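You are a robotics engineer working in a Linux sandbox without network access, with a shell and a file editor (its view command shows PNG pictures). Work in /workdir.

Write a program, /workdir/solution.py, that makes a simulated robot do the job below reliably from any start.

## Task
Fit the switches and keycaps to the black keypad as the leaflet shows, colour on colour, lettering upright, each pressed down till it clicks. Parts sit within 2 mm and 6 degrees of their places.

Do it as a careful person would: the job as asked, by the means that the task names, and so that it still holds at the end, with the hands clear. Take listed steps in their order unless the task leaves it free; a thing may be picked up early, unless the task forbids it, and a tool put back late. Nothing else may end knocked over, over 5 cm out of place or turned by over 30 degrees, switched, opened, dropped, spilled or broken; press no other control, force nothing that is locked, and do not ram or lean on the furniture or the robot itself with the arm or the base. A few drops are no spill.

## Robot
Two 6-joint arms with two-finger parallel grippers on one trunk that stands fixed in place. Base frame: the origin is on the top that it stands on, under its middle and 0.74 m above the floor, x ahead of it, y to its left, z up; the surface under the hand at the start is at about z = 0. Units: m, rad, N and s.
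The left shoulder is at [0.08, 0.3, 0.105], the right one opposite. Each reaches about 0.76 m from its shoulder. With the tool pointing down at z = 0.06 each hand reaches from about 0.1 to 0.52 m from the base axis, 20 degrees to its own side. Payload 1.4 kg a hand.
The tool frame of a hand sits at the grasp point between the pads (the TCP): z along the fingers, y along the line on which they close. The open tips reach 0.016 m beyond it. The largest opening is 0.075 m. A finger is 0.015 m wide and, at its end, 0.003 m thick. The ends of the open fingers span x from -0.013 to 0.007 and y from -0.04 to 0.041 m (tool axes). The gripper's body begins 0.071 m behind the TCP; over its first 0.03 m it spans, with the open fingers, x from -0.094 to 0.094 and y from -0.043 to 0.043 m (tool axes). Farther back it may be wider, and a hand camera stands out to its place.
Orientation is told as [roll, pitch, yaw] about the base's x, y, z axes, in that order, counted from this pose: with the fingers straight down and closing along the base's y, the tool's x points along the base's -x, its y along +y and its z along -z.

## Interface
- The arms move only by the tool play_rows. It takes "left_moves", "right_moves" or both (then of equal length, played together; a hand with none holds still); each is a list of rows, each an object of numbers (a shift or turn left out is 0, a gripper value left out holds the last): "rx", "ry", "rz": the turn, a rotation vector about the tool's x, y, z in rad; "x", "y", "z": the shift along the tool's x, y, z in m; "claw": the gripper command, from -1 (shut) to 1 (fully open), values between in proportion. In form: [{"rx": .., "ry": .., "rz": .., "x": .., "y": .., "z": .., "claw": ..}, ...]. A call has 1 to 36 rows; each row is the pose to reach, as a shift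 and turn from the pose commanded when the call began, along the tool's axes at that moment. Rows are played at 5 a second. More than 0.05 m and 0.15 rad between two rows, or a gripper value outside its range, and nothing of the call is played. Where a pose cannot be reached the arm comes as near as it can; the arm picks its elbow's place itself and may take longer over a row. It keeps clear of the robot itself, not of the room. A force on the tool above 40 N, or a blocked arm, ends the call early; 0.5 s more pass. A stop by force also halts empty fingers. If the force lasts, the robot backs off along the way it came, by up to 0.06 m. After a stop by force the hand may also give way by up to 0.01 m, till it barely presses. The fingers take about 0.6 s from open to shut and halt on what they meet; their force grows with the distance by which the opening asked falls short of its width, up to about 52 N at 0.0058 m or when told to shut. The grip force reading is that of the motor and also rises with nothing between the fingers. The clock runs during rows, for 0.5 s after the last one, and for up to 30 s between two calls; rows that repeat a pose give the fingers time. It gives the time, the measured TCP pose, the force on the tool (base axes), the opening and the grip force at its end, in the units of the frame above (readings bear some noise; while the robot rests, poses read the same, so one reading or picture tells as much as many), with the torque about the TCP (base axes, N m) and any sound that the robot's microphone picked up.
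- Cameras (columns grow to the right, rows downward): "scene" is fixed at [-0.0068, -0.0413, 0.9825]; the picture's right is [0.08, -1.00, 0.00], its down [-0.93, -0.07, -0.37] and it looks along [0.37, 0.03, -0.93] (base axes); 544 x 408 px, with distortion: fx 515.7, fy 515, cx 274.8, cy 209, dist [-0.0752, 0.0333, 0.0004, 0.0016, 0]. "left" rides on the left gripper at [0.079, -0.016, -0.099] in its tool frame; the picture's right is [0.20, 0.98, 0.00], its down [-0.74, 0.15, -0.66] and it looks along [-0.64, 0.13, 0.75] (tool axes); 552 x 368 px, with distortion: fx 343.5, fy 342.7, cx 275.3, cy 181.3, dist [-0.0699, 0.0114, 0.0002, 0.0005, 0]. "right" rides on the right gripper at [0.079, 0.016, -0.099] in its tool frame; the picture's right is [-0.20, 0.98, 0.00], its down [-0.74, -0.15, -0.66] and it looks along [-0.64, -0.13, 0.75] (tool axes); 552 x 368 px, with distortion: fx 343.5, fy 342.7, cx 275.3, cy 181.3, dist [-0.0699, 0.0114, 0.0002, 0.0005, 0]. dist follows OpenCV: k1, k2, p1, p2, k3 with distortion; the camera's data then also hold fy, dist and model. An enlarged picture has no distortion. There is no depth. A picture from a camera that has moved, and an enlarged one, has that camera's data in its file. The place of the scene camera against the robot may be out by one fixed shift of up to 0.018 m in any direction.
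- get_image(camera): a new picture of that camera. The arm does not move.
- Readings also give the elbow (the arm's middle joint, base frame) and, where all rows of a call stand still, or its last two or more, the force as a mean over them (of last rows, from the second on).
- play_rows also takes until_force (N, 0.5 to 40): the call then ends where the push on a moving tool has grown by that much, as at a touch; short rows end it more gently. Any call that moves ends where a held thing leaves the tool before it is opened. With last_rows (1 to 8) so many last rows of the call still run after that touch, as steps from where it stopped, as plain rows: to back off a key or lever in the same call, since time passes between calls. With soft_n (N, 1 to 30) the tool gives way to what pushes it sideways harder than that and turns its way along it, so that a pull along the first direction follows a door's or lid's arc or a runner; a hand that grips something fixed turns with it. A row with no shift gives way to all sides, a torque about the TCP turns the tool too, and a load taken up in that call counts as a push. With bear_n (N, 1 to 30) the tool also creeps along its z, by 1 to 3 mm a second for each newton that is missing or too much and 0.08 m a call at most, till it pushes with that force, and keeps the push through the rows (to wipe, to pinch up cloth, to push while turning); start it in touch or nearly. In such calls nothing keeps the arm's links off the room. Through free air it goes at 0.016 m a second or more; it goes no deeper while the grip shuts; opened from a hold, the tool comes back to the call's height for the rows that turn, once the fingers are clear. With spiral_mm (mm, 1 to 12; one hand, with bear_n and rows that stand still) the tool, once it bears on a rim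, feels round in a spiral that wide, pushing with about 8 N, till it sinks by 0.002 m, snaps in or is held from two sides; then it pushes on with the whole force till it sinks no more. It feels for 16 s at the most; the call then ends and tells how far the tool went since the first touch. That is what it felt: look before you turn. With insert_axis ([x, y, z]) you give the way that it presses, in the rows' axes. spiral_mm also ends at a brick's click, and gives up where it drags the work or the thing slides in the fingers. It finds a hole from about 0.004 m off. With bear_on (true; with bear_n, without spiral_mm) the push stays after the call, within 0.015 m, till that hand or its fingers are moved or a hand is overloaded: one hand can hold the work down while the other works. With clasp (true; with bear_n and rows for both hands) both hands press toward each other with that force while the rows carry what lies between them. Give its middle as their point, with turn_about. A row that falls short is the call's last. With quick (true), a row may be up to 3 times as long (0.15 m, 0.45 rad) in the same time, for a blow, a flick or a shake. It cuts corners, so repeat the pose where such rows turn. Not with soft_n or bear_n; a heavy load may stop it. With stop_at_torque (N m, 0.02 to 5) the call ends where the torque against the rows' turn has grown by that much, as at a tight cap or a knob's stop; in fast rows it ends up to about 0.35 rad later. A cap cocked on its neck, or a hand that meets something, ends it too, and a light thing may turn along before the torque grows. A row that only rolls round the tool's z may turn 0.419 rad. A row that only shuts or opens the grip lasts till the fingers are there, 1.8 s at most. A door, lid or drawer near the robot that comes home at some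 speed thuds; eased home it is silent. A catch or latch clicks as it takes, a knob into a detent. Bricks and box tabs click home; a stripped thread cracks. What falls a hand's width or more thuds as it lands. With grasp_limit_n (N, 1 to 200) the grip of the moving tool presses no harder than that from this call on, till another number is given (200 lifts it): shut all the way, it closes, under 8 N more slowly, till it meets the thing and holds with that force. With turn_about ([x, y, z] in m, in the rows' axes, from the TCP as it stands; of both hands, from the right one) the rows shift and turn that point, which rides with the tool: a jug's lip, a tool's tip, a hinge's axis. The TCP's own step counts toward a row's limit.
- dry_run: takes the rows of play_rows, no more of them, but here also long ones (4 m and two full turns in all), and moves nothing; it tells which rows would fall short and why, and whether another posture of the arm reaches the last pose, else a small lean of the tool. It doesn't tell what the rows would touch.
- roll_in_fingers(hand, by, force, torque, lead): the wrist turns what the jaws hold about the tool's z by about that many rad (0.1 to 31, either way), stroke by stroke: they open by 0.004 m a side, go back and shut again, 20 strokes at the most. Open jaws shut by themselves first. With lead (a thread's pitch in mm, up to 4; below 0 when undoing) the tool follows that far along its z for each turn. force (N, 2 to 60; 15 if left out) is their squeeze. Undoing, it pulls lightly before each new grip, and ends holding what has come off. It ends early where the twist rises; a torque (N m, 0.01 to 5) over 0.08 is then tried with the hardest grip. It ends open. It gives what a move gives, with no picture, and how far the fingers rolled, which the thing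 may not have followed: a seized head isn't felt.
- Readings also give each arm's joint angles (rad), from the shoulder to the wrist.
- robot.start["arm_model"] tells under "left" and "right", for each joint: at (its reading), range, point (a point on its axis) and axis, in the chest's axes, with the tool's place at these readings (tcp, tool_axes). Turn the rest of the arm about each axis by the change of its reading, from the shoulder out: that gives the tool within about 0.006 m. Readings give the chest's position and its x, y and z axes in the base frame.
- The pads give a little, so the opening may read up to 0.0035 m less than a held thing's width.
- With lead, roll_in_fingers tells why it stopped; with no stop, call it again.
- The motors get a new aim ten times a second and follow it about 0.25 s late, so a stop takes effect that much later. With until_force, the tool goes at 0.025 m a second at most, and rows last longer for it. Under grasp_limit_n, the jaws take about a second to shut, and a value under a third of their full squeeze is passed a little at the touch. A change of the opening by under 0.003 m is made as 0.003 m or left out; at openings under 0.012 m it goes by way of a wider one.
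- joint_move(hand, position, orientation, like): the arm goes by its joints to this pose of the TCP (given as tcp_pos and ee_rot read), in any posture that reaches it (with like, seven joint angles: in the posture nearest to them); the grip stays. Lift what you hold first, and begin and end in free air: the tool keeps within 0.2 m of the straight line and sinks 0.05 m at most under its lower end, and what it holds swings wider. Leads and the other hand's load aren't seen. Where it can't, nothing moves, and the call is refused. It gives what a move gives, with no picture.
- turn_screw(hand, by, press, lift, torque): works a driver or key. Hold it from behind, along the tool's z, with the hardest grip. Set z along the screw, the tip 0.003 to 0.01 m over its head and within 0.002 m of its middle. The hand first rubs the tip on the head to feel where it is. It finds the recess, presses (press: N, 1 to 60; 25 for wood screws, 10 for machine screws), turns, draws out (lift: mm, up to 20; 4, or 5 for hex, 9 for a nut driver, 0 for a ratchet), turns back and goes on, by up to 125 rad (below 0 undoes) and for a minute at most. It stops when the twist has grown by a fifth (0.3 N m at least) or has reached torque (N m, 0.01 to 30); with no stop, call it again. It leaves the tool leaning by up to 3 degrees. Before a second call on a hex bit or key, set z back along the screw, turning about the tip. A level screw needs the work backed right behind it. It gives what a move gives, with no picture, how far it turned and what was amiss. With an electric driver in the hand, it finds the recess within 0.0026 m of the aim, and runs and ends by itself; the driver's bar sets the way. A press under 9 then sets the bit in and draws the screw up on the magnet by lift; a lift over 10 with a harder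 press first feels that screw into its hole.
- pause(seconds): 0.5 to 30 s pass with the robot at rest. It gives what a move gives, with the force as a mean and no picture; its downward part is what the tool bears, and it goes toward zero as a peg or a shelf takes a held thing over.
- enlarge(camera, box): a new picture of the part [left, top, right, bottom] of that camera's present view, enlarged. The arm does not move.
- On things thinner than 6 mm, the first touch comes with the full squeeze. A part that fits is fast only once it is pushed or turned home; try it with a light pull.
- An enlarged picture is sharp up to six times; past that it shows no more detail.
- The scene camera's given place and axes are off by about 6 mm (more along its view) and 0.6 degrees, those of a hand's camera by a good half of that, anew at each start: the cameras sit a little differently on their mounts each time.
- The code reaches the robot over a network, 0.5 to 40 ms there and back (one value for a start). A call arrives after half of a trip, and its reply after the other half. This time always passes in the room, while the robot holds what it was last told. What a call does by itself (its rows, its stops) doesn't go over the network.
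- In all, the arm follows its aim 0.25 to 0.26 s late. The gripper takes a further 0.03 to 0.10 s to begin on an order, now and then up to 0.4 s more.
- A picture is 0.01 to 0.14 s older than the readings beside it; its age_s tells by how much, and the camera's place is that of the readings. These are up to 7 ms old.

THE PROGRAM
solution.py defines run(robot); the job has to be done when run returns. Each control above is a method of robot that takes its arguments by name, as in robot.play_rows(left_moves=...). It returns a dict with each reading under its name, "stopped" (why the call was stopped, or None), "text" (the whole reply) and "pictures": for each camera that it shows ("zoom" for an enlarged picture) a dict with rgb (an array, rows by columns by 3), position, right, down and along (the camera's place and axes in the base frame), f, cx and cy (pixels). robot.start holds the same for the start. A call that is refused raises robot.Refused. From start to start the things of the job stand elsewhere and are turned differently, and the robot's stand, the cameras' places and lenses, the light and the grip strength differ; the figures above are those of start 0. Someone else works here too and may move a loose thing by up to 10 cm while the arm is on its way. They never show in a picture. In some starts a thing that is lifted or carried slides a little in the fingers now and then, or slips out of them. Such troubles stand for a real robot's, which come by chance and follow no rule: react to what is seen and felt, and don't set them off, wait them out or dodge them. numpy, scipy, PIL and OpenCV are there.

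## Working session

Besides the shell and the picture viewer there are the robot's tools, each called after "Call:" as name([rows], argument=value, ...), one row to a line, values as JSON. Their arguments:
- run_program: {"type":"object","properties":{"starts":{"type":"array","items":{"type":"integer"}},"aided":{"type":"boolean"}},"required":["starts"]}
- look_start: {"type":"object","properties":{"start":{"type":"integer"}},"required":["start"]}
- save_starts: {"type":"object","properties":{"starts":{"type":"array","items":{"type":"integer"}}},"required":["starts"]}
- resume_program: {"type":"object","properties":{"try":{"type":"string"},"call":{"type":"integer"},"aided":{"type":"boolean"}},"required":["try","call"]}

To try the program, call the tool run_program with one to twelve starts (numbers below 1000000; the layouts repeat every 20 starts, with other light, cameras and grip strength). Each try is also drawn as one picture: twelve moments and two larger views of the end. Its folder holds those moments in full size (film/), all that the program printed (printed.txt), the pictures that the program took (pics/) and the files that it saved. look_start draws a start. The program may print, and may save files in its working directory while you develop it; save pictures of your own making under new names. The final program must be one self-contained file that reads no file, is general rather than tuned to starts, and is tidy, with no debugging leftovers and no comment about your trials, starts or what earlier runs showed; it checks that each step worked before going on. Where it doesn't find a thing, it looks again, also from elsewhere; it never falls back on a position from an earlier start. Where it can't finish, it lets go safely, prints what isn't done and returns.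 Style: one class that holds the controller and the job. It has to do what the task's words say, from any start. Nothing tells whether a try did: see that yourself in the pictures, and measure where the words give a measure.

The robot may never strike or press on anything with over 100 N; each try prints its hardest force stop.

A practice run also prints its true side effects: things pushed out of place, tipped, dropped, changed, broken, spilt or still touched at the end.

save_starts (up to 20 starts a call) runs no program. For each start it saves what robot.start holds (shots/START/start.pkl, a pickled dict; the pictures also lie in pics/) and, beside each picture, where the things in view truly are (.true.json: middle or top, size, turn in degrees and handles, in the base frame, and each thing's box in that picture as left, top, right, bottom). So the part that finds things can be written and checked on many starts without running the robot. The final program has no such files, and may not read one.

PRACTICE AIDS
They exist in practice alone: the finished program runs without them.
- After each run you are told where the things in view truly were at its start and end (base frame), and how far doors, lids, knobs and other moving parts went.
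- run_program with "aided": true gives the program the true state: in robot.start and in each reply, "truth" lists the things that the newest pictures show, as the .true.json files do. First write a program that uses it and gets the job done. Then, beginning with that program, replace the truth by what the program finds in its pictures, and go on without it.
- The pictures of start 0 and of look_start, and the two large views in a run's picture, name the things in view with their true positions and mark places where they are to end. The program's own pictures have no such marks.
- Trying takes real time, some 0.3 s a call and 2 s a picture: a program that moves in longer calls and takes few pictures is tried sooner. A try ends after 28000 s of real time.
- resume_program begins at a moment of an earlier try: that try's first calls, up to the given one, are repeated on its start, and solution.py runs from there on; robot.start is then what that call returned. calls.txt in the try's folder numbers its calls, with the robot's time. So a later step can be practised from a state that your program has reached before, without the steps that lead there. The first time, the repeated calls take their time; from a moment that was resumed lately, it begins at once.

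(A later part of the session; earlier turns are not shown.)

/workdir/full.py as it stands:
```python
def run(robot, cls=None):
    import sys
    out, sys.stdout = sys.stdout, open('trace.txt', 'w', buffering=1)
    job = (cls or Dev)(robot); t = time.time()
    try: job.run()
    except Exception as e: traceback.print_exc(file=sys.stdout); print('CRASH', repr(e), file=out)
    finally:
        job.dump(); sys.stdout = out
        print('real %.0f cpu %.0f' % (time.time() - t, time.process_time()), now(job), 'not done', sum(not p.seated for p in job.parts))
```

```bash
cd /workdir; sed -n 1080,1406p core.py
```

```text
        holds = np.array([np.vstack([self.grip_costs(arm, part, some, kind.grips.poses, [part.name])
                                     for some in np.array_split(perches, 12)]) for arm in self.arms])
        detour = 3 * sum(norm(perches[:, :3, 3] - pose[:3, 3], axis=1) for pose in (part.seen, self.keypad))
        rests = np.array([[*kind.perches].index(rest) for rest in kind.perches.values()])
        from_grip = finish
        for _ in range(4):
            from_rest = REGRIP + detour + (holds + kind.grips.costs + from_grip[:, None]).min((0, 2))
            from_perch = (from_rest.reshape(-1, len(rests))[:, rests] + 2 * (rests != range(len(rests)))).ravel()
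            from_grip = np.minimum(finish, (holds + from_perch[:, None]).min(1))
        return Record(perches=perches, from_perch=from_perch, from_grip=from_grip)

    def choose_grip(self, part, plan, moving=0.7):
        """The arm, the hand's pose and the width by which the part is taken best, at that cost of moving there."""
        kind = KINDS[part.kind]
        hands, width = part.seen @ kind.grips.poses, kind.width
        costs = plan.from_grip + kind.grips.costs + [
            self.grip_costs(arm, part, part.pose[None], kind.grips.poses, [part.name])[0] for arm in self.arms]
        if not costs.min() < 45:
            hands, costs, width = self.rough_grips(part)
        if not costs.min() < 45 + 20 * len(self.setbacks):
            raise RuntimeError('the fingers cannot get at it')
        for arm, row in zip(self.arms, costs):
            way = offset(raised(hands, HOVER), self.hand(arm)) / np.repeat([0.012, 0.06], 3)
            row += moving * (norm(way, axis=1) > 1)
        arm, grip = np.unravel_index(costs.argmin(), costs.shape)
        return self.arms[arm], hands[grip], width

    def rough_grips(self, part, width=26 * MM):
        """Grips from above on a part that lies so that it cannot be taken by its faces, and their costs."""
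        points = apply(part.seen, corners(KINDS[part.kind].shape))
        shifts = np.array([(x, 0, depth) for x in (0, -3, 3) for depth in (4, 2, 0)]) * MM
        hands = product(frame((points.min(0) + points.max(0)) / 2), turned(Z, np.arange(0, 360, 15)),
                        turned(Y, [-25, 0, 25]), DOWN, frame(shifts))
        costs = np.ptp(points @ hands[:, :3, 1].T, axis=0) / (3 * MM)
        costs += np.resize(np.add.outer([0, 3, 3], [0, 1, 4]), len(hands))
        return hands, costs + [self.grip_costs(arm, part, np.eye(4)[None], hands, [part.name], width)[0]
                               for arm in self.arms], width

    # ------------------------------------------------------------ handling the parts

    def shut(self, arm, width):
        """Shuts the fingers and tells whether they hold a part of at most that width; if not, they open again."""
        self.set_opening(arm, 0)
        holding = THINNEST < self.opening(arm) < width + 2 * MM
        if not holding:
            self.set_opening(arm, max(self.opening(arm), width) + 2 * PLAY)
        return holding

    def pick_up(self, part):
        """Grips the part and lifts it."""
        plan = self.plan(part)
        if np.isinf(plan.from_grip).all():
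            raise RuntimeError('the way to its socket is blocked')
        arm, hand, width = self.choose_grip(part, plan)
        for moving in (0.7, 3, 10, 30):
            self.set_opening(arm, width + 2 * PLAY)
            self.travel(arm, self.posture(arm, raised(hand, HOVER)))
            self.scan(arm)
            self.look_again(arm, part)
            if part.pose is None:
                raise RuntimeError('it is no longer where it was')
            arm, hand, width = self.choose_grip(part, plan, moving)
            error = offset(raised(hand, HOVER), self.hand(arm))
            if norm(error[:3]) < 0.012 and norm(error[3:]) < 0.12 and abs(self.opening(arm) - width - 2 * PLAY) < PLAY:
                break
        else:
            raise RuntimeError('the hand did not come over it')
        self.glide(arm, raised(hand, HOVER - 0.008), hand)
        self.align(arm, hand, 1.2 * MM)
        if not self.shut(arm, width):
            raise RuntimeError('the fingers did not close on it')
        arm.part, arm.held, arm.width, arm.tries = part, inv(self.hand(arm)) @ part.seen, width, 0
        part.pose, part.clicked = None, False
        self.withdraw(arm)
        if arm.part:
            self.measure_held(arm)

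    def withdraw(self, arm):
        """Lifts the held part; one that a light pull does not draw out of its socket is left there."""
        part, hand, entry = arm.part, self.hand(arm), KINDS[arm.part.kind].travel
        x, y, z = (hand @ arm.held - self.goals(part, self.keypad)[0])[:3, 3]
        for least in (2 * MM, entry + MM) if np.hypot(x, y) < 7 * MM and z < entry + 4 * MM else ():
            self.lift(arm, 6 * MM)
            try:
                height = self.stand_off(arm)[1]
            except RuntimeError:
                height = 0
            if height < least:
                self.glide(arm, hand, step=MM)
                self.let_go(arm, hand @ arm.held)
                return
            if height > entry + MM:
                break
        self.lift(arm)

    def let_go(self, arm, pose):
        """Takes the push off the part, leaves it at that pose and lifts the open fingers clear."""
        part = arm.part
        self.play(arm, 3 * [self.joints(arm) + arm.sag])
        self.set_opening(arm, arm.width + 2 * PLAY)
        part.pose, arm.part = pose, None
        self.lift(arm)

    def put_down(self, arm):
        """Sets the part on the perch from which it gets home best, or else on any free place as it hangs."""
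        part, plan = arm.part, self.plan(arm.part)
        hanging, onward = self.perches(part, (DOWN @ arm.held)[None]), np.minimum(plan.from_perch, 60)
        poses = np.vstack([plan.perches, raised(plan.perches, 2 * MM), hanging])
        costs = self.grip_costs(arm, part, poses, inv(arm.held)[None], [part.name], arm.width)[:, 0]
        costs += np.r_[onward, onward + 6, self.chance.uniform(70, 73, len(hanging))]
        if np.isinf(costs.min()):
            raise RuntimeError('there is no place to put it down')
        pose = poses[costs.argmin()]
        self.travel(arm, self.posture(arm, raised(pose @ inv(arm.held), HOVER)))
        self.scan(arm)
        self.measure_held(arm)
        if self.grip_costs(arm, part, pose[None], inv(arm.held)[None], [part.name], arm.width).min() > costs.min():
            raise RuntimeError('it cannot be put down as planned')
        hand = pose @ inv(arm.held)
        self.glide(arm, raised(hand, 4 * MM))
        self.align(arm, raised(hand, 4 * MM), 3 * MM)
        self.glide(arm, raised(hand, -3 * MM), step=MM)
        self.let_go(arm, pose)
        self.look_again(arm, part)

    def line_up(self, arm, index):
        """Brings the part over its socket, from where the shoulder alone can lower it in.

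        Returns the hand's height with the part home.
        """
        part = arm.part
        for tolerance in np.linspace(0.7, 1.5, 12) * MM:
            self.measure_held(arm)
            if not arm.sure:
                break
            home = self.goals(part, self.measure_keypad(arm, part.seen[:3, 3]))[index] @ inv(arm.held)
            entry = self.posture(arm, raised(home, KINDS[part.kind].travel))
            height = np.clip((self.hand(arm) - home)[2, 3], 9 * MM, 11 * MM)
            above = self.hand(arm, entry + (height - KINDS[part.kind].travel) / MM * self.shoulder_step(arm, entry))
            error = offset(above, self.hand(arm))
            if norm(error[:2]) < tolerance and abs(error[2]) < 2 * MM and norm(error[3:]) < 0.04:
                return home[2, 3]
            if norm(error[:3]) > 3 * MM or norm(error[3:]) > 0.06:
                self.glide(arm, above)
            else:
                self.align(arm, above, 0.6 * MM, tries=2)
        raise RuntimeError('it could not be lined up with its socket')

    def press(self, arm, height):
        """Lowers the hand to that height and pushes harder and harder, till the part clicks."""
        start, gap = self.joints(arm), (self.hand(arm)[2, 3] - height) / MM
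        path = start - np.outer(np.linspace(0, gap, int(abs(gap)) + 3)[1:], self.shoulder_step(arm, start))
        self.follow(arm, path)
        yielding = -self.jacobian(arm, path[-1])[2] / STIFFNESS
        command = path[-1] + arm.sag + np.sign(yielding) * arm.slack * (0, 1, 1, 0, 0, 0)
        for count, force in enumerate(PUSHES if arm.part else PUSHES + (30,)):
            self.play(arm, command + np.outer(force + np.array([-4, -2, 0, 0, 0, 0]), yielding))
            if self.current.clicked:
                return
            if arm.part and count:
                beside, above = self.stand_off(arm)
                caught = beside > 2 * MM or above > 0.65 * KINDS[arm.part.kind].travel
            else:
                caught = count and self.hand(arm)[2, 3] - height > 4 * MM
            if caught:
                raise RuntimeError('it caught on the rim of its socket')

    def stand_off(self, arm):
        """Looks how far the held part is beside and above its place."""
        part = arm.part
        self.measure_held(arm)
        x, y, z = (part.seen - self.goals(part, self.measure_keypad(arm, part.seen[:3, 3]))[0])[:3, 3]
        return np.hypot(x, y), z

    def seat(self, arm, index):
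        """Sets the part into its socket and presses it as far as the grip allows."""
        part = arm.part
        goal = self.goals(part, self.keypad)[index]
        arm.tries += 1
        self.travel(arm, self.posture(arm, raised(goal @ inv(arm.held), HOVER)))
        self.press(arm, self.line_up(arm, index))
        self.let_go(arm, goal)
        self.check_seat(arm, part)

    def push_home(self, part):
        """Presses with shut fingertips on a part that stands in its socket; tells whether it does stand there.

        The fingers stand upright, since a cap would rock to match their lean.
        """
        top = corners(KINDS[part.kind].shape)[:, 2].max()
        hands = product(frame(top * Z), turned(Z, [0, -12, 12, -24, 24]), turned(Z, [0, 180]), DOWN)
        costs = np.array([self.seat_costs(arm, part, hands)[0] for arm in self.arms])
        side, choice = np.unravel_index(costs.argmin(), costs.shape)
        arm, hand = self.arms[side], self.goals(part, self.keypad)[0] @ hands[choice]
        self.set_opening(arm, 0.03)
        self.travel(arm, self.posture(arm, raised(hand, HOVER)))
        keypad, height = self.check_seat(arm, part)
        if not part.seated and (height < 4 * MM or part.clicked and part.pose is not None):
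            hand = self.goals(part, keypad)[0] @ hands[choice]
            self.set_opening(arm, 0)
            self.glide(arm, raised(hand, 6 * MM))
            self.align(arm, raised(hand, 6 * MM), MM)
            heard, part.clicked = part.clicked, False
            self.press(arm, hand[2, 3])
            part.clicked |= heard
            self.lift(arm)
            self.set_opening(arm, 0.03)
            self.check_seat(arm, part, pressed=True)
            return True
        return part.seated or part.pose is None

    def check_seat(self, arm, part, pressed=False):
        """Looks whether the part is home; it also must have clicked, or have been pressed from above.

        Returns the keypad's pose and how far the part stands proud; that is infinite if it is not in its
        socket, or stands loosely in it and so twisted that it had better be set anew.
        A camera judges distance poorly, so the part is taken to be where the line of sight passes the socket.
        """
        self.look_again(arm, part)
        keypad, height, level = self.measure_keypad(arm, part.seen[:3, 3]), np.inf, False
        if part.pose is not None:
            goals = self.goals(part, keypad)[0] @ turned(Z, [0] if part.lettered else [0, 90, 180, 270])
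            error = min(offset(part.seen, goals), key=norm)
            sight = part.seen[:3, 3] - (self.hand(arm) @ arm.camera)[:3, 3]
            place = error[:3] - sight * (error[:2] @ sight[:2]) / (sight[:2] @ sight[:2])
            twisted = place[2] > 0.8 * MM and abs(error[5]) > np.radians(3.5)
            if norm(place[:2]) < 2 * MM and place[2] > -3 * MM and norm(error[3:]) < 0.25 and not twisted:
                height, level = place[2], norm(error[3:]) < np.radians(5.5)
        tolerance = (3 * MM if part.clicked else 1.2 * MM) if pressed else 0.8 * MM
        if level and height < tolerance and (pressed or part.clicked):
            part.seated = True
            part.pose = part.seen = self.goals(part, self.keypad)[0]
            print(f'the {part.name} is home: ' + ('it clicked' if part.clicked else 'a firm push moves it no more'))
        return keypad, height

    # ------------------------------------------------------------ the course of the job

    def settle(self):
        """Finds out what each hand still holds, lifts it if it is low and brings it to rest."""
        for arm in self.arms:
            if arm.part and arm.part.clicked:
                self.let_go(arm, arm.part.seen)
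            if arm.part and not self.shut(arm, arm.width):
                arm.part.seen, arm.part = self.hand(arm) @ arm.held, None
            if self.hand(arm)[2, 3] < self.board + CASE_HEIGHT + HOVER:
                (self.withdraw if arm.part else self.lift)(arm)
            self.hold_still(arm)

    def attempt(self, step, *arguments):
        """Runs a step and tells whether it went without trouble."""
        try:
            if self.unsettled:
                self.settle()
            step(*arguments)
            self.unsettled = False
        except (RuntimeError, ValueError, self.robot.Refused) as trouble:
            print('trouble' + (f' with the {self.current.name}' if self.current else '') + f': {trouble}')
            self.setbacks += [self.aim] * (self.aim is not None)
            self.unsettled = True
        return not self.unsettled

    def prepare(self):
        """Calibrates both hands and finds the keypad, the parts and what else stands on the board."""
        for arm in self.arms:
            self.find_camera(arm)
        self.views = []
        across = sorted(np.linspace(-0.4, 0.4, 9), key=lambda y: (round(abs(y), 2), y))
        self.add_view(*self.search_keypad([np.array([0.31, y, self.board]) for y in across]))
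        for arm in self.arms:
            self.calibrate_arm(arm)
        self.survey()

    def advance(self, part):
        """Takes the next step that brings the part home."""
        arm = self.holder(part)
        if self.keypad_misses:
            self.follow_keypad()
        if arm is None:
            self.locate(part)
            near = norm(part.seen[:2, 3] - self.goals(part, self.keypad)[0, :2, 3]) < 7 * MM
            if not (near and self.push_home(part)):
                self.pick_up(part)
            return
        costs = self.seat_costs(arm, part, inv(arm.held)[None], short=2 * MM)
        if costs.min() < np.inf and arm.sure and arm.tries < 4 and (part.lettered or part.kind == 'switch'):
            self.seat(arm, costs.argmin())
        else:
            self.put_down(arm)

    def abandon(self, part, at_once):
        """Puts the part down if it is in a hand: on a free place, or at once where the hand is."""
        arm = self.holder(part)
        if arm and at_once:
            heights = self.height_map(arm, MM, ['feet'])
            self.lift(arm, -self.clearance(heights, self.hand(arm), self.moving_points(arm)))
            self.let_go(arm, self.hand(arm) @ arm.held)
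        elif arm:
            self.put_down(arm)

    def fit_part(self, part):
        """Works on the part till it is home, or else leaves it on the board."""
        self.current, self.setbacks, part.misses = part, [], 0
        for _ in range(30):
            if not part.seated and len(self.setbacks) < 12 and part.misses < 5 and self.keypad_misses < 4:
                self.attempt(self.advance, part)
        for count in range(6):
            if self.holder(part):
                self.attempt(self.abandon, part, count > 3)

    def park(self):
        for arm in self.arms:
            self.move_over(arm, arm.park)

    def run(self):
        """Fits the switches, then the caps; a part that has to be left gets another turn later."""
        if any(self.attempt(self.prepare) for _ in range(3)):
            switches, caps = self.parts[:len(HUES)], self.parts[len(HUES):]
            for part in 2 * switches + caps + switches + caps:
                if part.kind == 'switch' or switches[[*HUES].index(part.colour)].seated:
                    self.fit_part(part)
        any(self.attempt(self.park) for _ in range(3))
        undone = [part.name for part in self.parts if not part.seated]
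        print('not done: ' + ', '.join(undone) if undone else 'all switches and caps are home')


def run(robot):
    KeypadJob(robot).run()
```

```bash
cd /workdir; cp core.py core_v9.py; cp core.py solution.py; python -m pyflakes solution.py 2>&1 | head; python -c "import ast;ast.parse(open('solution.py').read());print('ok')"
```

```text
python3.13: No module named pyflakes
ok
```

Call:
run_program(starts=[110,111,112,113,114,115,116,117,118,119])

```text
start 110: the program ran to its end; ended at 1193 s after 597 calls; force stops 0; side effects: none; picture: runs/040_start110/film.png
truly, at the start (base frame, m): red key switch middle [0.39, -0.072, 0.013], turned 107.0 degrees; red keycap middle [0.374, -0.348, 0.012], turned 49.0 degrees; yellow key switch middle [0.289, 0.073, 0.013], turned -153.0 degrees; yellow keycap middle [0.33, -0.445, 0.012], turned 24.0 degrees; green key switch middle [0.377, -0.109, 0.013], turned 50.0 degrees; green keycap middle [0.29, -0.129, 0.012], turned -63.0 degrees; blue key switch middle [0.281, -0.332, 0.013], turned 169.0 degrees; blue keycap middle [0.394, -0.184, 0.012], turned 78.0 degrees; orange key switch middle [0.38, -0.3, 0.013], turned -24.0 degrees; orange keycap middle [0.293, -0.54, 0.012], turned -175.0 degrees; keypad case middle [0.295, -0.23, 0.022], turned -90.0 degrees; grey job board middle [0.305, -0.23, 0.008], turned -90.0 degrees; keypad leaflet middle [0.58, -0.23, 0.133], turned -90.0 degrees
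truly, at the end (base frame, m): red key switch middle [0.295, -0.178, 0.029], turned 90.0 degrees; red keycap middle [0.295, -0.178, 0.039], turned -90.0 degrees; yellow key switch middle [0.295, -0.198, 0.029], turned 91.0 degrees; yellow keycap middle [0.295, -0.198, 0.039], turned -90.0 degrees; green key switch middle [0.295, -0.218, 0.029], turned 90.0 degrees; green keycap middle [0.295, -0.218, 0.039], turned -90.0 degrees; blue key switch middle [0.295, -0.238, 0.029], turned 90.0 degrees; blue keycap middle [0.295, -0.238, 0.039], turned -90.0 degrees; orange key switch middle [0.295, -0.258, 0.029], turned 91.0 degrees; orange keycap middle [0.295, -0.258, 0.039], turned -90.0 degrees; keypad case middle [0.295, -0.23, 0.022], turned -90.0 degrees; grey job board middle [0.305, -0.23, 0.008], turned -90.0 degrees; keypad leaflet middle [0.58, -0.23, 0.133], turned -90.0 degrees
the red switch is home: it clicked
the yellow switch is home: it clicked
the green switch is home: it clicked
the blue switch is home: it clicked
the orange switch is home: it clicked
the red cap is home: it clicked
the yellow cap is home: it clicked
the green cap is home: it clicked
the blue cap is home: it clicked
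the orange cap is home: it clicked
all switches and caps are home

start 111: the program ran to its end; ended at 1202 s after 625 calls; force stops 0; side effects: none; picture: runs/040_start111/film.png
truly, at the start (base frame, m): red key switch middle [0.464, 0.128, 0.013], turned -94.0 degrees; red keycap middle [0.441, -0.092, 0.012], turned -60.0 degrees; yellow key switch middle [0.389, 0.31, 0.013], turned -132.0 degrees; yellow keycap middle [0.406, -0.232, 0.012], turned 179.0 degrees; green key switch middle [0.42, -0.005, 0.013], turned -173.0 degrees; green keycap middle [0.475, 0.073, 0.012], turned -114.0 degrees; blue key switch middle [0.328, -0.213, 0.013], turned -32.0 degrees; blue keycap middle [0.48, 0.003, 0.012], turned 45.0 degrees; orange key switch middle [0.433, 0.027, 0.013], turned -45.0 degrees; orange keycap middle [0.35, -0.338, 0.012], turned 129.0 degrees; keypad case middle [0.345, -0.03, 0.022], turned -90.0 degrees; grey job board middle [0.355, -0.03, 0.008], turned -90.0 degrees; keypad leaflet middle [0.63, -0.03, 0.133], turned -90.0 degrees
truly, at the end (base frame, m): red key switch middle [0.345, 0.022, 0.029], turned -90.0 degrees; red keycap middle [0.345, 0.022, 0.039], turned -90.0 degrees; yellow key switch middle [0.345, 0.002, 0.029], turned 89.0 degrees; yellow keycap middle [0.345, 0.002, 0.039], turned -90.0 degrees; green keycap middle [0.345, -0.018, 0.039], turned -90.0 degrees; blue keycap middle [0.345, -0.038, 0.039], turned -90.0 degrees; orange key switch middle [0.345, -0.058, 0.029], turned 90.0 degrees; orange keycap middle [0.345, -0.058, 0.039], turned -90.0 degrees; keypad case middle [0.345, -0.03, 0.022], turned -90.0 degrees; grey job board middle [0.355, -0.03, 0.008], turned -90.0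 degrees
the red switch is home: it clicked
the yellow switch is home: it clicked
the green switch is home: it clicked
the blue switch is home: it clicked
the orange switch is home: it clicked
the red cap is home: it clicked
the yellow cap is home: it clicked
the green cap is home: it clicked
trouble with the blue cap: it is no longer where it was
the blue cap is home: it clicked
the orange cap is home: it clicked
all switches and caps are home

start 112: the program ran to its end; ended at 1267 s after 670 calls; force stops 0; side effects: none; picture: runs/040_start112/film.png
truly, at the start (base frame, m): red key switch middle [0.457, -0.064, 0.013], turned -59.0 degrees; red keycap middle [0.404, -0.395, 0.012], turned 94.0 degrees; yellow key switch middle [0.391, 0.073, 0.013], turned -98.0 degrees; yellow keycap middle [0.358, -0.436, 0.012], turned -81.0 degrees; green key switch middle [0.452, -0.309, 0.013], turned 125.0 degrees; green keycap middle [0.472, -0.262, 0.012], turned 49.0 degrees; blue key switch middle [0.328, -0.384, 0.013], turned 126.0 degrees; blue keycap middle [0.413, -0.45, 0.012], turned 32.0 degrees; orange key switch middle [0.321, -0.085, 0.013], turned 166.0 degrees; orange keycap middle [0.415, -0.507, 0.012], turned 149.0 degrees; keypad case middle [0.345, -0.23, 0.022], turned -90.0 degrees; grey job board middle [0.355, -0.23, 0.008], turned -90.0 degrees; keypad leaflet middle [0.63, -0.23, 0.133], turned -90.0 degrees
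truly, at the end (base frame, m): red key switch middle [0.345, -0.178, 0.029], turned 90.0 degrees; red keycap middle [0.345, -0.178, 0.039], turned -90.0 degrees; yellow key switch middle [0.345, -0.198, 0.029], turned 90.0 degrees; yellow keycap middle [0.345, -0.198, 0.039], turned -90.0 degrees; green key switch middle [0.345, -0.218, 0.029], turned 90.0 degrees; green keycap middle [0.345, -0.218, 0.039], turned -90.0 degrees; blue key switch middle [0.345, -0.238, 0.029], turned -90.0 degrees; blue keycap middle [0.345, -0.238, 0.039], turned -90.0 degrees; orange key switch middle [0.345, -0.258, 0.029], turned 91.0 degrees; orange keycap middle [0.345, -0.258, 0.039], turned -90.0 degrees; keypad case middle [0.345, -0.23, 0.022], turned -90.0 degrees; grey job board middle [0.355, -0.23, 0.008], turned -90.0 degrees; keypad leaflet middle [0.63, -0.23, 0.133], turned -90.0 degrees
the red switch is home: it clicked
the yellow switch is home: it clicked
the green switch is home: it clicked
trouble with the blue switch: it caught on the rim of its socket
the blue switch is home: it clicked
the orange switch is home: it clicked
the red cap is home: it clicked
the yellow cap is home: it clicked
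the green cap is home: it clicked
trouble with the blue cap: it caught on the rim of its socket
the blue cap is home: it clicked
the orange cap is home: it clicked
all switches and caps are home

start 113: the program ran to its end; ended at 1218 s after 658 calls; force stops 0; side effects: none; picture: runs/040_start113/film.png
truly, at the start (base frame, m): red key switch middle [0.445, 0.078, 0.013], turned -102.0 degrees; red keycap middle [0.435, -0.106, 0.012], turned -89.0 degrees; yellow key switch middle [0.451, 0.141, 0.013], turned -156.0 degrees; yellow keycap middle [0.342, -0.239, 0.012], turned 159.0 degrees; green key switch middle [0.414, -0.027, 0.013], turned 25.0 degrees; green keycap middle [0.464, -0.206, 0.012], turned -98.0 degrees; blue key switch middle [0.477, 0.016, 0.013], turned -56.0 degrees; blue keycap middle [0.472, -0.164, 0.012], turned -111.0 degrees; orange key switch middle [0.353, 0.024, 0.013], turned 16.0 degrees; orange keycap middle [0.411, -0.369, 0.012], turned -38.0 degrees; keypad case middle [0.345, -0.13, 0.022], turned -90.0 degrees; grey job board middle [0.355, -0.13, 0.008], turned -90.0 degrees; keypad leaflet middle [0.63, -0.13, 0.133], turned -90.0 degrees
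truly, at the end (base frame, m): red keycap middle [0.345, -0.078, 0.039], turned -91.0 degrees; yellow key switch middle [0.345, -0.098, 0.029], turned 90.0 degrees; yellow keycap middle [0.345, -0.098, 0.039], turned -90.0 degrees; green keycap middle [0.345, -0.118, 0.039], turned -90.0 degrees; blue keycap middle [0.345, -0.138, 0.039], turned -90.0 degrees; orange key switch middle [0.345, -0.158, 0.029], turned 90.0 degrees; orange keycap middle [0.345, -0.158, 0.039], turned -90.0 degrees; keypad case middle [0.345, -0.13, 0.022], turned -90.0 degrees; grey job board middle [0.355, -0.13, 0.008], turned -90.0 degrees; keypad leaflet middle [0.63, -0.13, 0.133], turned -90.0 degrees
the red switch is home: it clicked
the yellow switch is home: it clicked
the green switch is home: it clicked
the blue switch is home: it clicked
the orange switch is home: a firm push moves it no more
the red cap is home: it clicked
the yellow cap is home: it clicked
the green cap is home: a firm push moves it no more
the blue cap is home: it clicked
the orange cap is home: it clicked
all switches and caps are home

start 114: the program ran to its end; ended at 1188 s after 605 calls; force stops 0; side effects: none; picture: runs/040_start114/film.png
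truly, at the start (base frame, m): red key switch middle [0.307, -0.184, 0.013], turned 79.0 degrees; red keycap middle [0.419, -0.27, 0.012], turned 152.0 degrees; yellow key switch middle [0.327, 0.234, 0.013], turned -152.0 degrees; yellow keycap middle [0.29, -0.244, 0.012], turned -23.0 degrees; green key switch middle [0.349, 0.006, 0.013], turned -161.0 degrees; green keycap middle [0.387, 0.003, 0.012], turned 162.0 degrees; blue key switch middle [0.382, -0.148, 0.013], turned -150.0 degrees; blue keycap middle [0.32, -0.284, 0.012], turned 101.0 degrees; orange key switch middle [0.394, 0.054, 0.013], turned 9.0 degrees; orange keycap middle [0.351, -0.371, 0.012], turned -147.0 degrees; keypad case middle [0.295, -0.08, 0.022], turned -90.0 degrees; grey job board middle [0.305, -0.08, 0.008], turned -90.0 degrees; keypad leaflet middle [0.58, -0.08, 0.133], turned -90.0 degrees
truly, at the end (base frame, m): red keycap middle [0.295, -0.028, 0.039], turned -90.0 degrees; yellow keycap middle [0.295, -0.048, 0.039], turned -90.0 degrees; green keycap middle [0.295, -0.068, 0.039], turned -90.0 degrees; blue keycap middle [0.295, -0.088, 0.039], turned -90.0 degrees; orange key switch middle [0.295, -0.108, 0.029], turned 90.0 degrees; orange keycap middle [0.295, -0.108, 0.039], turned -90.0 degrees; keypad case middle [0.295, -0.08, 0.022], turned -90.0 degrees; grey job board middle [0.305, -0.08, 0.008], turned -90.0 degrees; keypad leaflet middle [0.58, -0.08, 0.133], turned -90.0 degrees
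trouble with the red switch: it is no longer where it was
the red switch is home: it clicked
the yellow switch is home: it clicked
the green switch is home: it clicked
the blue switch is home: it clicked
the orange switch is home: it clicked
the red cap is home: it clicked
the yellow cap is home: it clicked
the green cap is home: it clicked
the blue cap is home: it clicked
the orange cap is home: it clicked
all switches and caps are home

start 115: the program ran to its end; ended at 1214 s after 624 calls; force stops 0; side effects: none; picture: runs/040_start115/film.png
truly, at the start (base frame, m): red key switch middle [0.427, -0.015, 0.013], turned 168.0 degrees; red keycap middle [0.341, -0.283, 0.012], turned -172.0 degrees; yellow key switch middle [0.346, 0.152, 0.013], turned 45.0 degrees; yellow keycap middle [0.415, -0.191, 0.012], turned -169.0 degrees; green key switch middle [0.353, -0.069, 0.013], turned 170.0 degrees; green keycap middle [0.374, -0.206, 0.012], turned 56.0 degrees; blue key switch middle [0.353, -0.114, 0.013], turned 10.0 degrees; blue keycap middle [0.399, -0.25, 0.012], turned 171.0 degrees; orange key switch middle [0.426, -0.155, 0.013], turned 33.0 degrees; keypad case middle [0.295, -0.18, 0.022], turned -90.0 degrees; grey job board middle [0.305, -0.18, 0.008], turned -90.0 degrees; keypad leaflet middle [0.58, -0.18, 0.133], turned -90.0 degrees
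truly, at the end (base frame, m): red keycap middle [0.295, -0.128, 0.039], turned -90.0 degrees; yellow keycap middle [0.295, -0.148, 0.039], turned -90.0 degrees; green key switch middle [0.295, -0.168, 0.029], turned 91.0 degrees; green keycap middle [0.295, -0.168, 0.039], turned -90.0 degrees; blue key switch middle [0.295, -0.188, 0.029], turned 91.0 degrees; blue keycap middle [0.295, -0.188, 0.039], turned -89.0 degrees; orange key switch middle [0.295, -0.208, 0.029], turned 89.0 degrees; orange keycap middle [0.295, -0.208, 0.039], turned -90.0 degrees; keypad case middle [0.295, -0.18, 0.022], turned -90.0 degrees; grey job board middle [0.305, -0.18, 0.008], turned -90.0 degrees; keypad leaflet middle [0.58, -0.18, 0.133], turned -90.0 degrees
the red switch is home: it clicked
the yellow switch is home: it clicked
the green switch is home: it clicked
trouble with the blue switch: it is no longer where it was
the blue switch is home: it clicked
the orange switch is home: it clicked
the red cap is home: it clicked
the yellow cap is home: it clicked
the green cap is home: it clicked
the blue cap is home: it clicked
the orange cap is home: it clicked
all switches and caps are home

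start 116: the program ran to its end; ended at 1191 s after 603 calls; force stops 0; side effects: none; picture: runs/040_start116/film.png
truly, at the start (base frame, m): red key switch middle [0.317, 0.035, 0.013], turned 164.0 degrees; red keycap middle [0.309, -0.241, 0.012], turned -47.0 degrees; yellow key switch middle [0.314, 0.219, 0.013], turned 148.0 degrees; yellow keycap middle [0.419, -0.058, 0.012], turned -15.0 degrees; green key switch middle [0.431, -0.148, 0.013], turned 2.0 degrees; green keycap middle [0.376, -0.15, 0.012], turned 113.0 degrees; blue key switch middle [0.429, -0.176, 0.013], turned 99.0 degrees; blue keycap middle [0.393, -0.21, 0.012], turned -174.0 degrees; orange key switch middle [0.421, 0.144, 0.013], turned 53.0 degrees; orange keycap middle [0.375, -0.322, 0.012], turned 38.0 degrees; keypad case middle [0.295, -0.08, 0.022], turned -90.0 degrees; grey job board middle [0.305, -0.08, 0.008], turned -90.0 degrees; keypad leaflet middle [0.58, -0.08, 0.133], turned -90.0 degrees
truly, at the end (base frame, m): red keycap middle [0.295, -0.028, 0.039], turned -89.0 degrees; yellow keycap middle [0.295, -0.048, 0.039], turned -90.0 degrees; green keycap middle [0.295, -0.068, 0.039], turned -90.0 degrees; blue keycap middle [0.295, -0.088, 0.039], turned -90.0 degrees; orange key switch middle [0.295, -0.108, 0.029], turned 90.0 degrees; orange keycap middle [0.295, -0.108, 0.039], turned -90.0 degrees; keypad case middle [0.295, -0.08, 0.022], turned -90.0 degrees; grey job board middle [0.305, -0.08, 0.008], turned -90.0 degrees; keypad leaflet middle [0.58, -0.08, 0.133], turned -90.0 degrees
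the red switch is home: it clicked
the yellow switch is home: it clicked
trouble with the green switch: the fingers cannot get at it
trouble with the green switch: the fingers cannot get at it
the green switch is home: it clicked
the blue switch is home: it clicked
the orange switch is home: it clicked
the red cap is home: it clicked
the yellow cap is home: it clicked
the green cap is home: it clicked
the blue cap is home: it clicked
the orange cap is home: it clicked
all switches and caps are home

start 117: the program ran to its end; ended at 1277 s after 663 calls; force stops 0; side effects: none; picture: runs/040_start117/film.png
truly, at the start (base frame, m): red key switch middle [0.408, -0.164, 0.013], turned 12.0 degrees; red keycap middle [0.324, -0.21, 0.012], turned 40.0 degrees; yellow key switch middle [0.419, 0.175, 0.013], turned 67.0 degrees; yellow keycap middle [0.436, -0.093, 0.012], turned 61.0 degrees; green key switch middle [0.318, 0.056, 0.013], turned 138.0 degrees; green keycap middle [0.465, -0.051, 0.012], turned -96.0 degrees; blue key switch middle [0.459, 0.047, 0.013], turned -108.0 degrees; blue keycap middle [0.435, -0.28, 0.012], turned 78.0 degrees; orange key switch middle [0.476, 0.114, 0.013], turned -54.0 degrees; orange keycap middle [0.409, -0.379, 0.012], turned 95.0 degrees; keypad case middle [0.345, -0.08, 0.022], turned -90.0 degrees; grey job board middle [0.355, -0.08, 0.008], turned -90.0 degrees; keypad leaflet middle [0.63, -0.08, 0.133], turned -90.0 degrees
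truly, at the end (base frame, m): red keycap middle [0.345, -0.028, 0.039], turned -90.0 degrees; yellow key switch middle [0.345, -0.048, 0.029], turned 91.0 degrees; yellow keycap middle [0.345, -0.048, 0.039], turned -90.0 degrees; green keycap middle [0.345, -0.068, 0.039], turned -90.0 degrees; blue keycap middle [0.345, -0.088, 0.039], turned -90.0 degrees; orange key switch middle [0.345, -0.108, 0.029], turned 90.0 degrees; orange keycap middle [0.345, -0.108, 0.039], turned -90.0 degrees; keypad case middle [0.345, -0.08, 0.022], turned -90.0 degrees; grey job board middle [0.355, -0.08, 0.008], turned -90.0 degrees
the red switch is home: it clicked
the yellow switch is home: it clicked
the green switch is home: it clicked
the blue switch is home: it clicked
the orange switch is home: it clicked
the red cap is home: it clicked
the yellow cap is home: it clicked
the green cap is home: it clicked
the blue cap is home: it clicked
the orange cap is home: it clicked
all switches and caps are home

start 118: the program ran to its end; ended at 1224 s after 609 calls; force stops 0; side effects: none; picture: runs/040_start118/film.png
truly, at the start (base frame, m): red key switch middle [0.373, 0.028, 0.013], turned -122.0 degrees; red keycap middle [0.329, -0.133, 0.012], turned 31.0 degrees; yellow key switch middle [0.356, 0.317, 0.013], turned 23.0 degrees; yellow keycap middle [0.404, -0.105, 0.012], turned -15.0 degrees; green key switch middle [0.265, 0.09, 0.013], turned 154.0 degrees; green keycap middle [0.414, -0.049, 0.012], turned 159.0 degrees; blue key switch middle [0.359, -0.084, 0.013], turned 68.0 degrees; blue keycap middle [0.428, 0.072, 0.012], turned 65.0 degrees; orange key switch middle [0.299, 0.164, 0.013], turned 165.0 degrees;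 orange keycap middle [0.415, -0.264, 0.012], turned 105.0 degrees; keypad case middle [0.295, -0.03, 0.022], turned -90.0 degrees; grey job board middle [0.305, -0.03, 0.008], turned -90.0 degrees; keypad leaflet middle [0.58, -0.03, 0.133], turned -90.0 degrees
truly, at the end (base frame, m): red keycap middle [0.295, 0.022, 0.039], turned -89.0 degrees; yellow key switch middle [0.295, 0.002, 0.029], turned 90.0 degrees; yellow keycap middle [0.295, 0.002, 0.039], turned -90.0 degrees; green keycap middle [0.295, -0.018, 0.039], turned -90.0 degrees; blue keycap middle [0.295, -0.038, 0.039], turned -90.0 degrees; orange key switch middle [0.295, -0.058, 0.029], turned 91.0 degrees; orange keycap middle [0.295, -0.058, 0.039], turned -90.0 degrees; keypad case middle [0.295, -0.03, 0.022], turned -90.0 degrees; grey job board middle [0.305, -0.03, 0.008], turned -90.0 degrees; keypad leaflet middle [0.58, -0.03, 0.133], turned -90.0 degrees
the red switch is home: it clicked
the yellow switch is home: it clicked
the green switch is home: it clicked
the blue switch is home: it clicked
the orange switch is home: it clicked
the red cap is home: it clicked
the yellow cap is home: it clicked
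the green cap is home: it clicked
the blue cap is home: it clicked
the orange cap is home: it clicked
all switches and caps are home

start 119: the program ran to its end; ended at 1366 s after 705 calls; force stops 0; side effects: none; picture: runs/040_start119/film.png
truly, at the start (base frame, m): red key switch middle [0.468, 0.109, 0.013], turned 54.0 degrees; red keycap middle [0.403, -0.111, 0.012], turned 98.0 degrees; yellow key switch middle [0.395, 0.24, 0.013], turned -63.0 degrees; yellow keycap middle [0.479, -0.244, 0.012], turned -16.0 degrees; green key switch middle [0.451, 0.05, 0.013], turned 153.0 degrees; green keycap middle [0.339, -0.265, 0.012], turned -107.0 degrees; blue key switch middle [0.44, -0.177, 0.013], turned -171.0 degrees; blue keycap middle [0.344, -0.197, 0.012], turned -73.0 degrees; orange key switch middle [0.419, -0.046, 0.013], turned -103.0 degrees; orange keycap middle [0.402, -0.368, 0.012], turned 94.0 degrees; keypad case middle [0.345, -0.08, 0.022], turned -90.0 degrees; grey job board middle [0.355, -0.08, 0.008], turned -90.0 degrees; keypad leaflet middle [0.63, -0.08, 0.133], turned -90.0 degrees
truly, at the end (base frame, m): red key switch middle [0.345, -0.028, 0.029], turned 91.0 degrees; red keycap middle [0.345, -0.028, 0.039], turned -90.0 degrees; yellow key switch middle [0.345, -0.048, 0.029], turned 90.0 degrees; yellow keycap middle [0.345, -0.048, 0.039], turned -90.0 degrees; green keycap middle [0.345, -0.068, 0.039], turned -90.0 degrees; blue keycap middle [0.345, -0.088, 0.039], turned -90.0 degrees; orange key switch middle [0.345, -0.108, 0.029], turned 91.0 degrees; orange keycap middle [0.345, -0.108, 0.039], turned -90.0 degrees; keypad case middle [0.345, -0.08, 0.022], turned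 -90.0 degrees; grey job board middle [0.355, -0.08, 0.008], turned -90.0 degrees
the red switch is home: it clicked
the yellow switch is home: it clicked
trouble with the green switch: the right arm was stopped: stopped in row 9 (right hand): the held thing left the tool; the commanded pose is now the measured one
the green switch is home: it clicked
the blue switch is home: it clicked
the orange switch is home: it clicked
the red cap is home: it clicked
trouble with the yellow cap: it is no longer where it was
the yellow cap is home: it clicked
the green cap is home: it clicked
the blue cap is home: it clicked
the orange cap is home: it clicked
all switches and caps are home
```

View /workdir/runs/040_start116/film.png

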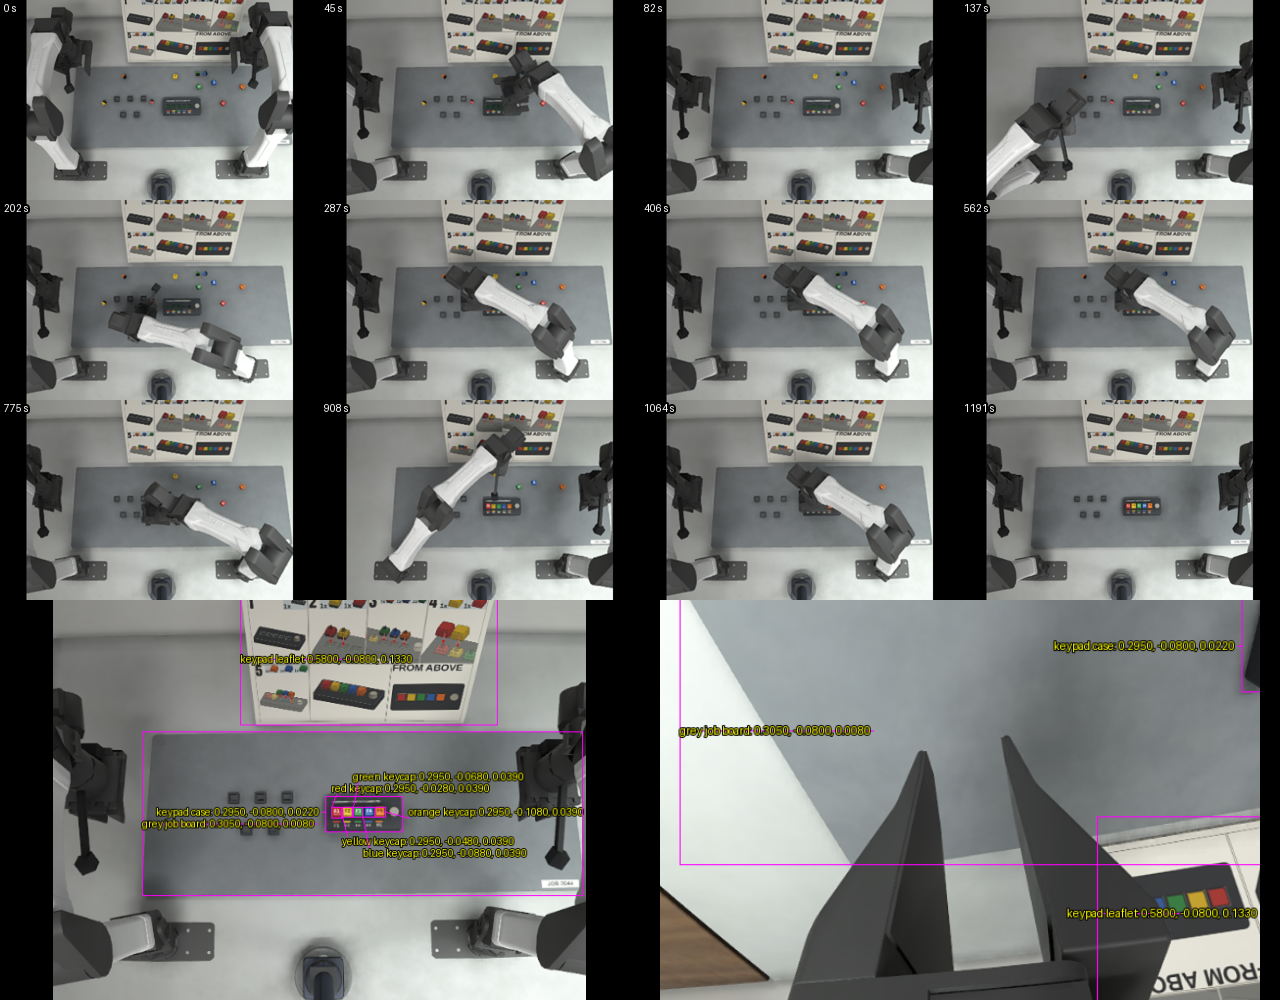

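```bash
cd /workdir; cp core.py final_v9.py; ls runs/040_start116 runs/040_start116/film; head -c 600 runs/040_start116/calls.txt; cat ld.py | head -40; cat q8.py | head -30
```

```text
runs/040_start116:
calls.txt
film
film.png
pics
printed.txt
solution.py

runs/040_start116/film:
00_0s.png
01_45s.png
02_82s.png
03_137s.png
04_202s.png
05_287s.png
06_406s.png
07_562s.png
08_775s.png
09_908s.png
10_1064s.png
11_1191s.png
1 0.8 s joint_move
2 1.5 s joint_move
3 3.2 s play_rows
4 6.8 s play_rows
5 6.8 s enlarge
6 9.4 s play_rows
7 11.1 s play_rows
8 14.7 s play_rows
9 14.7 s enlarge
10 17.4 s play_rows
11 23.0 s play_rows
12 23.0 s enlarge
13 24.7 s play_rows
14 32.5 s play_rows
15 35.0 s play_rows
16 35.0 s enlarge
17 39.7 s play_rows
18 39.7 s enlarge
19 44.9 s play_rows
20 44.9 s enlarge
21 50.7 s play_rows
22 50.8 s enlarge
23 57.0 s play_rows
24 57.0 s enlarge
25 62.4 s play_rows
26 62.4 s enlarge
27 68.8 s play_rows
28 68.9 s enlarge
29 73.7 s play_rows
30 73.8 s enlarge
31 75.6 s play_rows
32 81.8 s play_import os; os.environ['OMP_NUM_THREADS']='1'; os.environ['OPENBLAS_NUM_THREADS']='1'
exec(open('/workdir/core.py').read()+open('/workdir/tail.py').read())
import glob,sys,json
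def load(d,ns=None):
    D=pickle.load(open(glob.glob('/workdir/runs/%s*/log.pkl'%d)[0],'rb'))
    for n,p in D['pics'].items():
        if ns is None or n in ns: p.rgb=(p.rgb if p.rgb.ndim==3 else cv2.imdecode(p.rgb,1)).astype(np.float32); p.value=p.rgb.max(2)
    return D
def sheet(ims,name='a',cols=4,sc=0.75):
    ims=[cv2.resize(cv2.resize(i,(552,368)),None,fx=sc,fy=sc,interpolation=cv2.INTER_AREA) for i in ims]
    while len(ims)%cols: ims.append(ims[0]*0)
    cv2.imwrite('/workdir/v/%s.png'%name,np.vstack([np.hstack(ims[i:i+cols]) for i in range(0,len(ims),cols)]))
def label(im,t): cv2.putText(im,t,(4,20),0,0.7,(0,255,255),2); return im
def best(D,ns=None):
    out=[]
    for n,p in D['pics'].items():
        if ns is not None and n not in ns: continue
        fs=[f for f in D['fits'] if f[0]==n]
        if fs:
            f=max(fs,key=lambda f:f[5].score*(0.5 if len(f[1])==5 else 1)); out.append(label(overlay(p,f[1],f[5].pose,f[4].get('hiding')),'%d %.2f'%(n,f[5].score)))
        else: out.append(label(p.rgb[...,::-1].astype(np.uint8).copy(),str(n)))
    return out
exec(open('ld.py').read()); import __main__, solution
def revive(d,n):
    D=load(d,[]); job=Dev.__new__(Dev); vars(job).update(pickle.loads(D['snaps'][n])); job.readings={}; job.chance=np.random.default_rng(0)
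    for l in D['log'][:n]: job.readings.update(l['reply'])
    return D,job
if __name__=='__main__':
    D,job=revive('036_start44',528); part=job.parts[7]; plan=job.plan(part); print(job.choose_grip(part,plan)[1][:3,3])
    D,job=revive('036_start43',650); part=job.parts[8]; plan=job.plan(part); print(job.choose_grip(part,plan)[1][:3,3])
    F=plan.from_perch.reshape(-1,12,7); print(plan.perches[::84,:2,3].T.round(2)); print(np.isfinite(F[:,:,6]).sum(1), F[:,:,6].min(1), np.isfinite(F[:,:,0]).sum(1))
```

```bash
cd /workdir; cat core.py tail.py full.py > solution.py; echo ok
```

```text
ok
```

Call:
run_program(starts=[116], aided=true)

```text
start 116: the program ran to its end; ended at 1149 s after 567 calls; force stops 0; side effects: none; picture: runs/041_start116/film.png
truly, at the start (base frame, m): red key switch middle [0.317, 0.035, 0.013], turned 164.0 degrees; red keycap middle [0.309, -0.241, 0.012], turned -47.0 degrees; yellow key switch middle [0.314, 0.219, 0.013], turned 148.0 degrees; yellow keycap middle [0.419, -0.058, 0.012], turned -15.0 degrees; green key switch middle [0.431, -0.148, 0.013], turned 2.0 degrees; green keycap middle [0.376, -0.15, 0.012], turned 113.0 degrees; blue key switch middle [0.429, -0.176, 0.013], turned 99.0 degrees; blue keycap middle [0.393, -0.21, 0.012], turned -174.0 degrees; orange key switch middle [0.421, 0.144, 0.013], turned 53.0 degrees; orange keycap middle [0.375, -0.322, 0.012], turned 38.0 degrees; keypad case middle [0.295, -0.08, 0.022], turned -90.0 degrees; grey job board middle [0.305, -0.08, 0.008], turned -90.0 degrees; keypad leaflet middle [0.58, -0.08, 0.133], turned -90.0 degrees
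truly, at the end (base frame, m): red keycap middle [0.295, -0.028, 0.039], turned -90.0 degrees; yellow keycap middle [0.295, -0.048, 0.039], turned -90.0 degrees; green keycap middle [0.295, -0.068, 0.039], turned -90.0 degrees; blue keycap middle [0.295, -0.088, 0.039], turned -90.0 degrees; orange key switch middle [0.295, -0.108, 0.029], turned 91.0 degrees; orange keycap middle [0.295, -0.108, 0.039], turned -90.0 degrees; keypad case middle [0.295, -0.08, 0.022], turned -90.0 degrees; grey job board middle [0.305, -0.08, 0.008], turned -90.0 degrees; keypad leaflet middle [0.58, -0.08, 0.133], turned -90.0 degrees
real 1063 cpu 110 1149s #567 not done 0
```

```bash
cd /workdir; grep -n "green switch\|rough\|trouble" runs/041_start116/trace.txt | cut -c1-190 | head -40; grep -n "blue switch" runs/041_start116/trace.txt | cut -c1-190 | head -8
```

```text
8: 147s #69  note green switch [ 426.2 -151.7   16.1  102.1   -0.2] gap -2.2  score 0.40 TRUE [0.431, -0.148, 0.013] yaw 2.0 tilt 102
90: 390s #190 -- advance green switch
91: 390s #190 rough_grips 30.5
93: 397s #194 note green switch [ 422.5 -152.4   16.2  102.2    0.5] gap -1.1  score 0.75 TRUE [0.431, -0.148, 0.013] yaw 2.0 tilt 102
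94: 397s #194 rough_grips 9.0
96: 401s #198 note green switch [ 423.5 -152.9   16.1  102.2    0.7] gap -0.8  score 0.75 TRUE [0.431, -0.148, 0.013] yaw 2.0 tilt 102
97: 401s #198 rough_grips 10.5
102: 410s #202 -- advance green switch
105: 452s #216 note green switch [220.8 -90.1  16.1 101.9 179.8] gap -0.2  score 0.77 TRUE [0.223, -0.09, 0.013] yaw -179.0 tilt 102
106: 452s #216 -- advance green switch
108: 466s #221 note green switch [220.7 -91.4  16.1 102.  179.5] gap 0.2  score 0.83 TRUE [0.223, -0.09, 0.013] yaw -179.0 tilt 102
113: 475s #225 -- advance green switch
116: 494s #234 note green switch [221.3 -89.2  16.1  29.  119.2] gap -1.4  score 0.47 TRUE [0.225, -0.088, 0.016] yaw -59.0 tilt 30
117: 494s #234 -- advance green switch
119: 506s #238 note green switch [221.4 -91.   16.   30.7 119.9] gap 0.5  score 0.81 TRUE [0.225, -0.088, 0.016] yaw -59.0 tilt 30
124: 518s #243 -- advance green switch
138: 542s #259 note green switch [291.1 -70.1  27.7   0.4  88.9] gap 0.0  score 0.77 TRUE [0.295, -0.068, 0.029] yaw -90.0 tilt 0
140:the green switch is home: it clicked
141: 542s #260 check_seat green switch seated True clicked True height -0.14
10: 147s #71  note blue switch [ 427.9 -183.    16.2  102.2   98.6] gap -2.4  score 0.38 TRUE [0.429, -0.176, 0.013] yaw 99.0 tilt 102
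142: 542s #260 -- advance blue switch
144: 558s #265 note blue switch [ 425.1 -184.    16.2  102.4   98.6] gap 1.5  score 0.87 TRUE [0.429, -0.176, 0.013] yaw 99.0 tilt 102
149: 566s #269 -- advance blue switch
152: 588s #278 note blue switch [ 242.7   16.2   16.1   29.7 -149.5] gap -0.6  score 0.75 TRUE [0.245, 0.017, 0.016] yaw 31.0 tilt 30
153: 588s #278 -- advance blue switch
155: 601s #283 note blue switch [ 244.3   16.5   16.    30.3 -150.2] gap 0.1  score 0.77 TRUE [0.245, 0.017, 0.016] yaw 31.0 tilt 30
160: 613s #288 -- advance blue switch
```

```bash
cd /workdir; sed -i 's/^SEED = .*/SEED = 3/' stress.py; cat core.py tail.py full.py stress.py > solution.py
```

```text
(no output)
```

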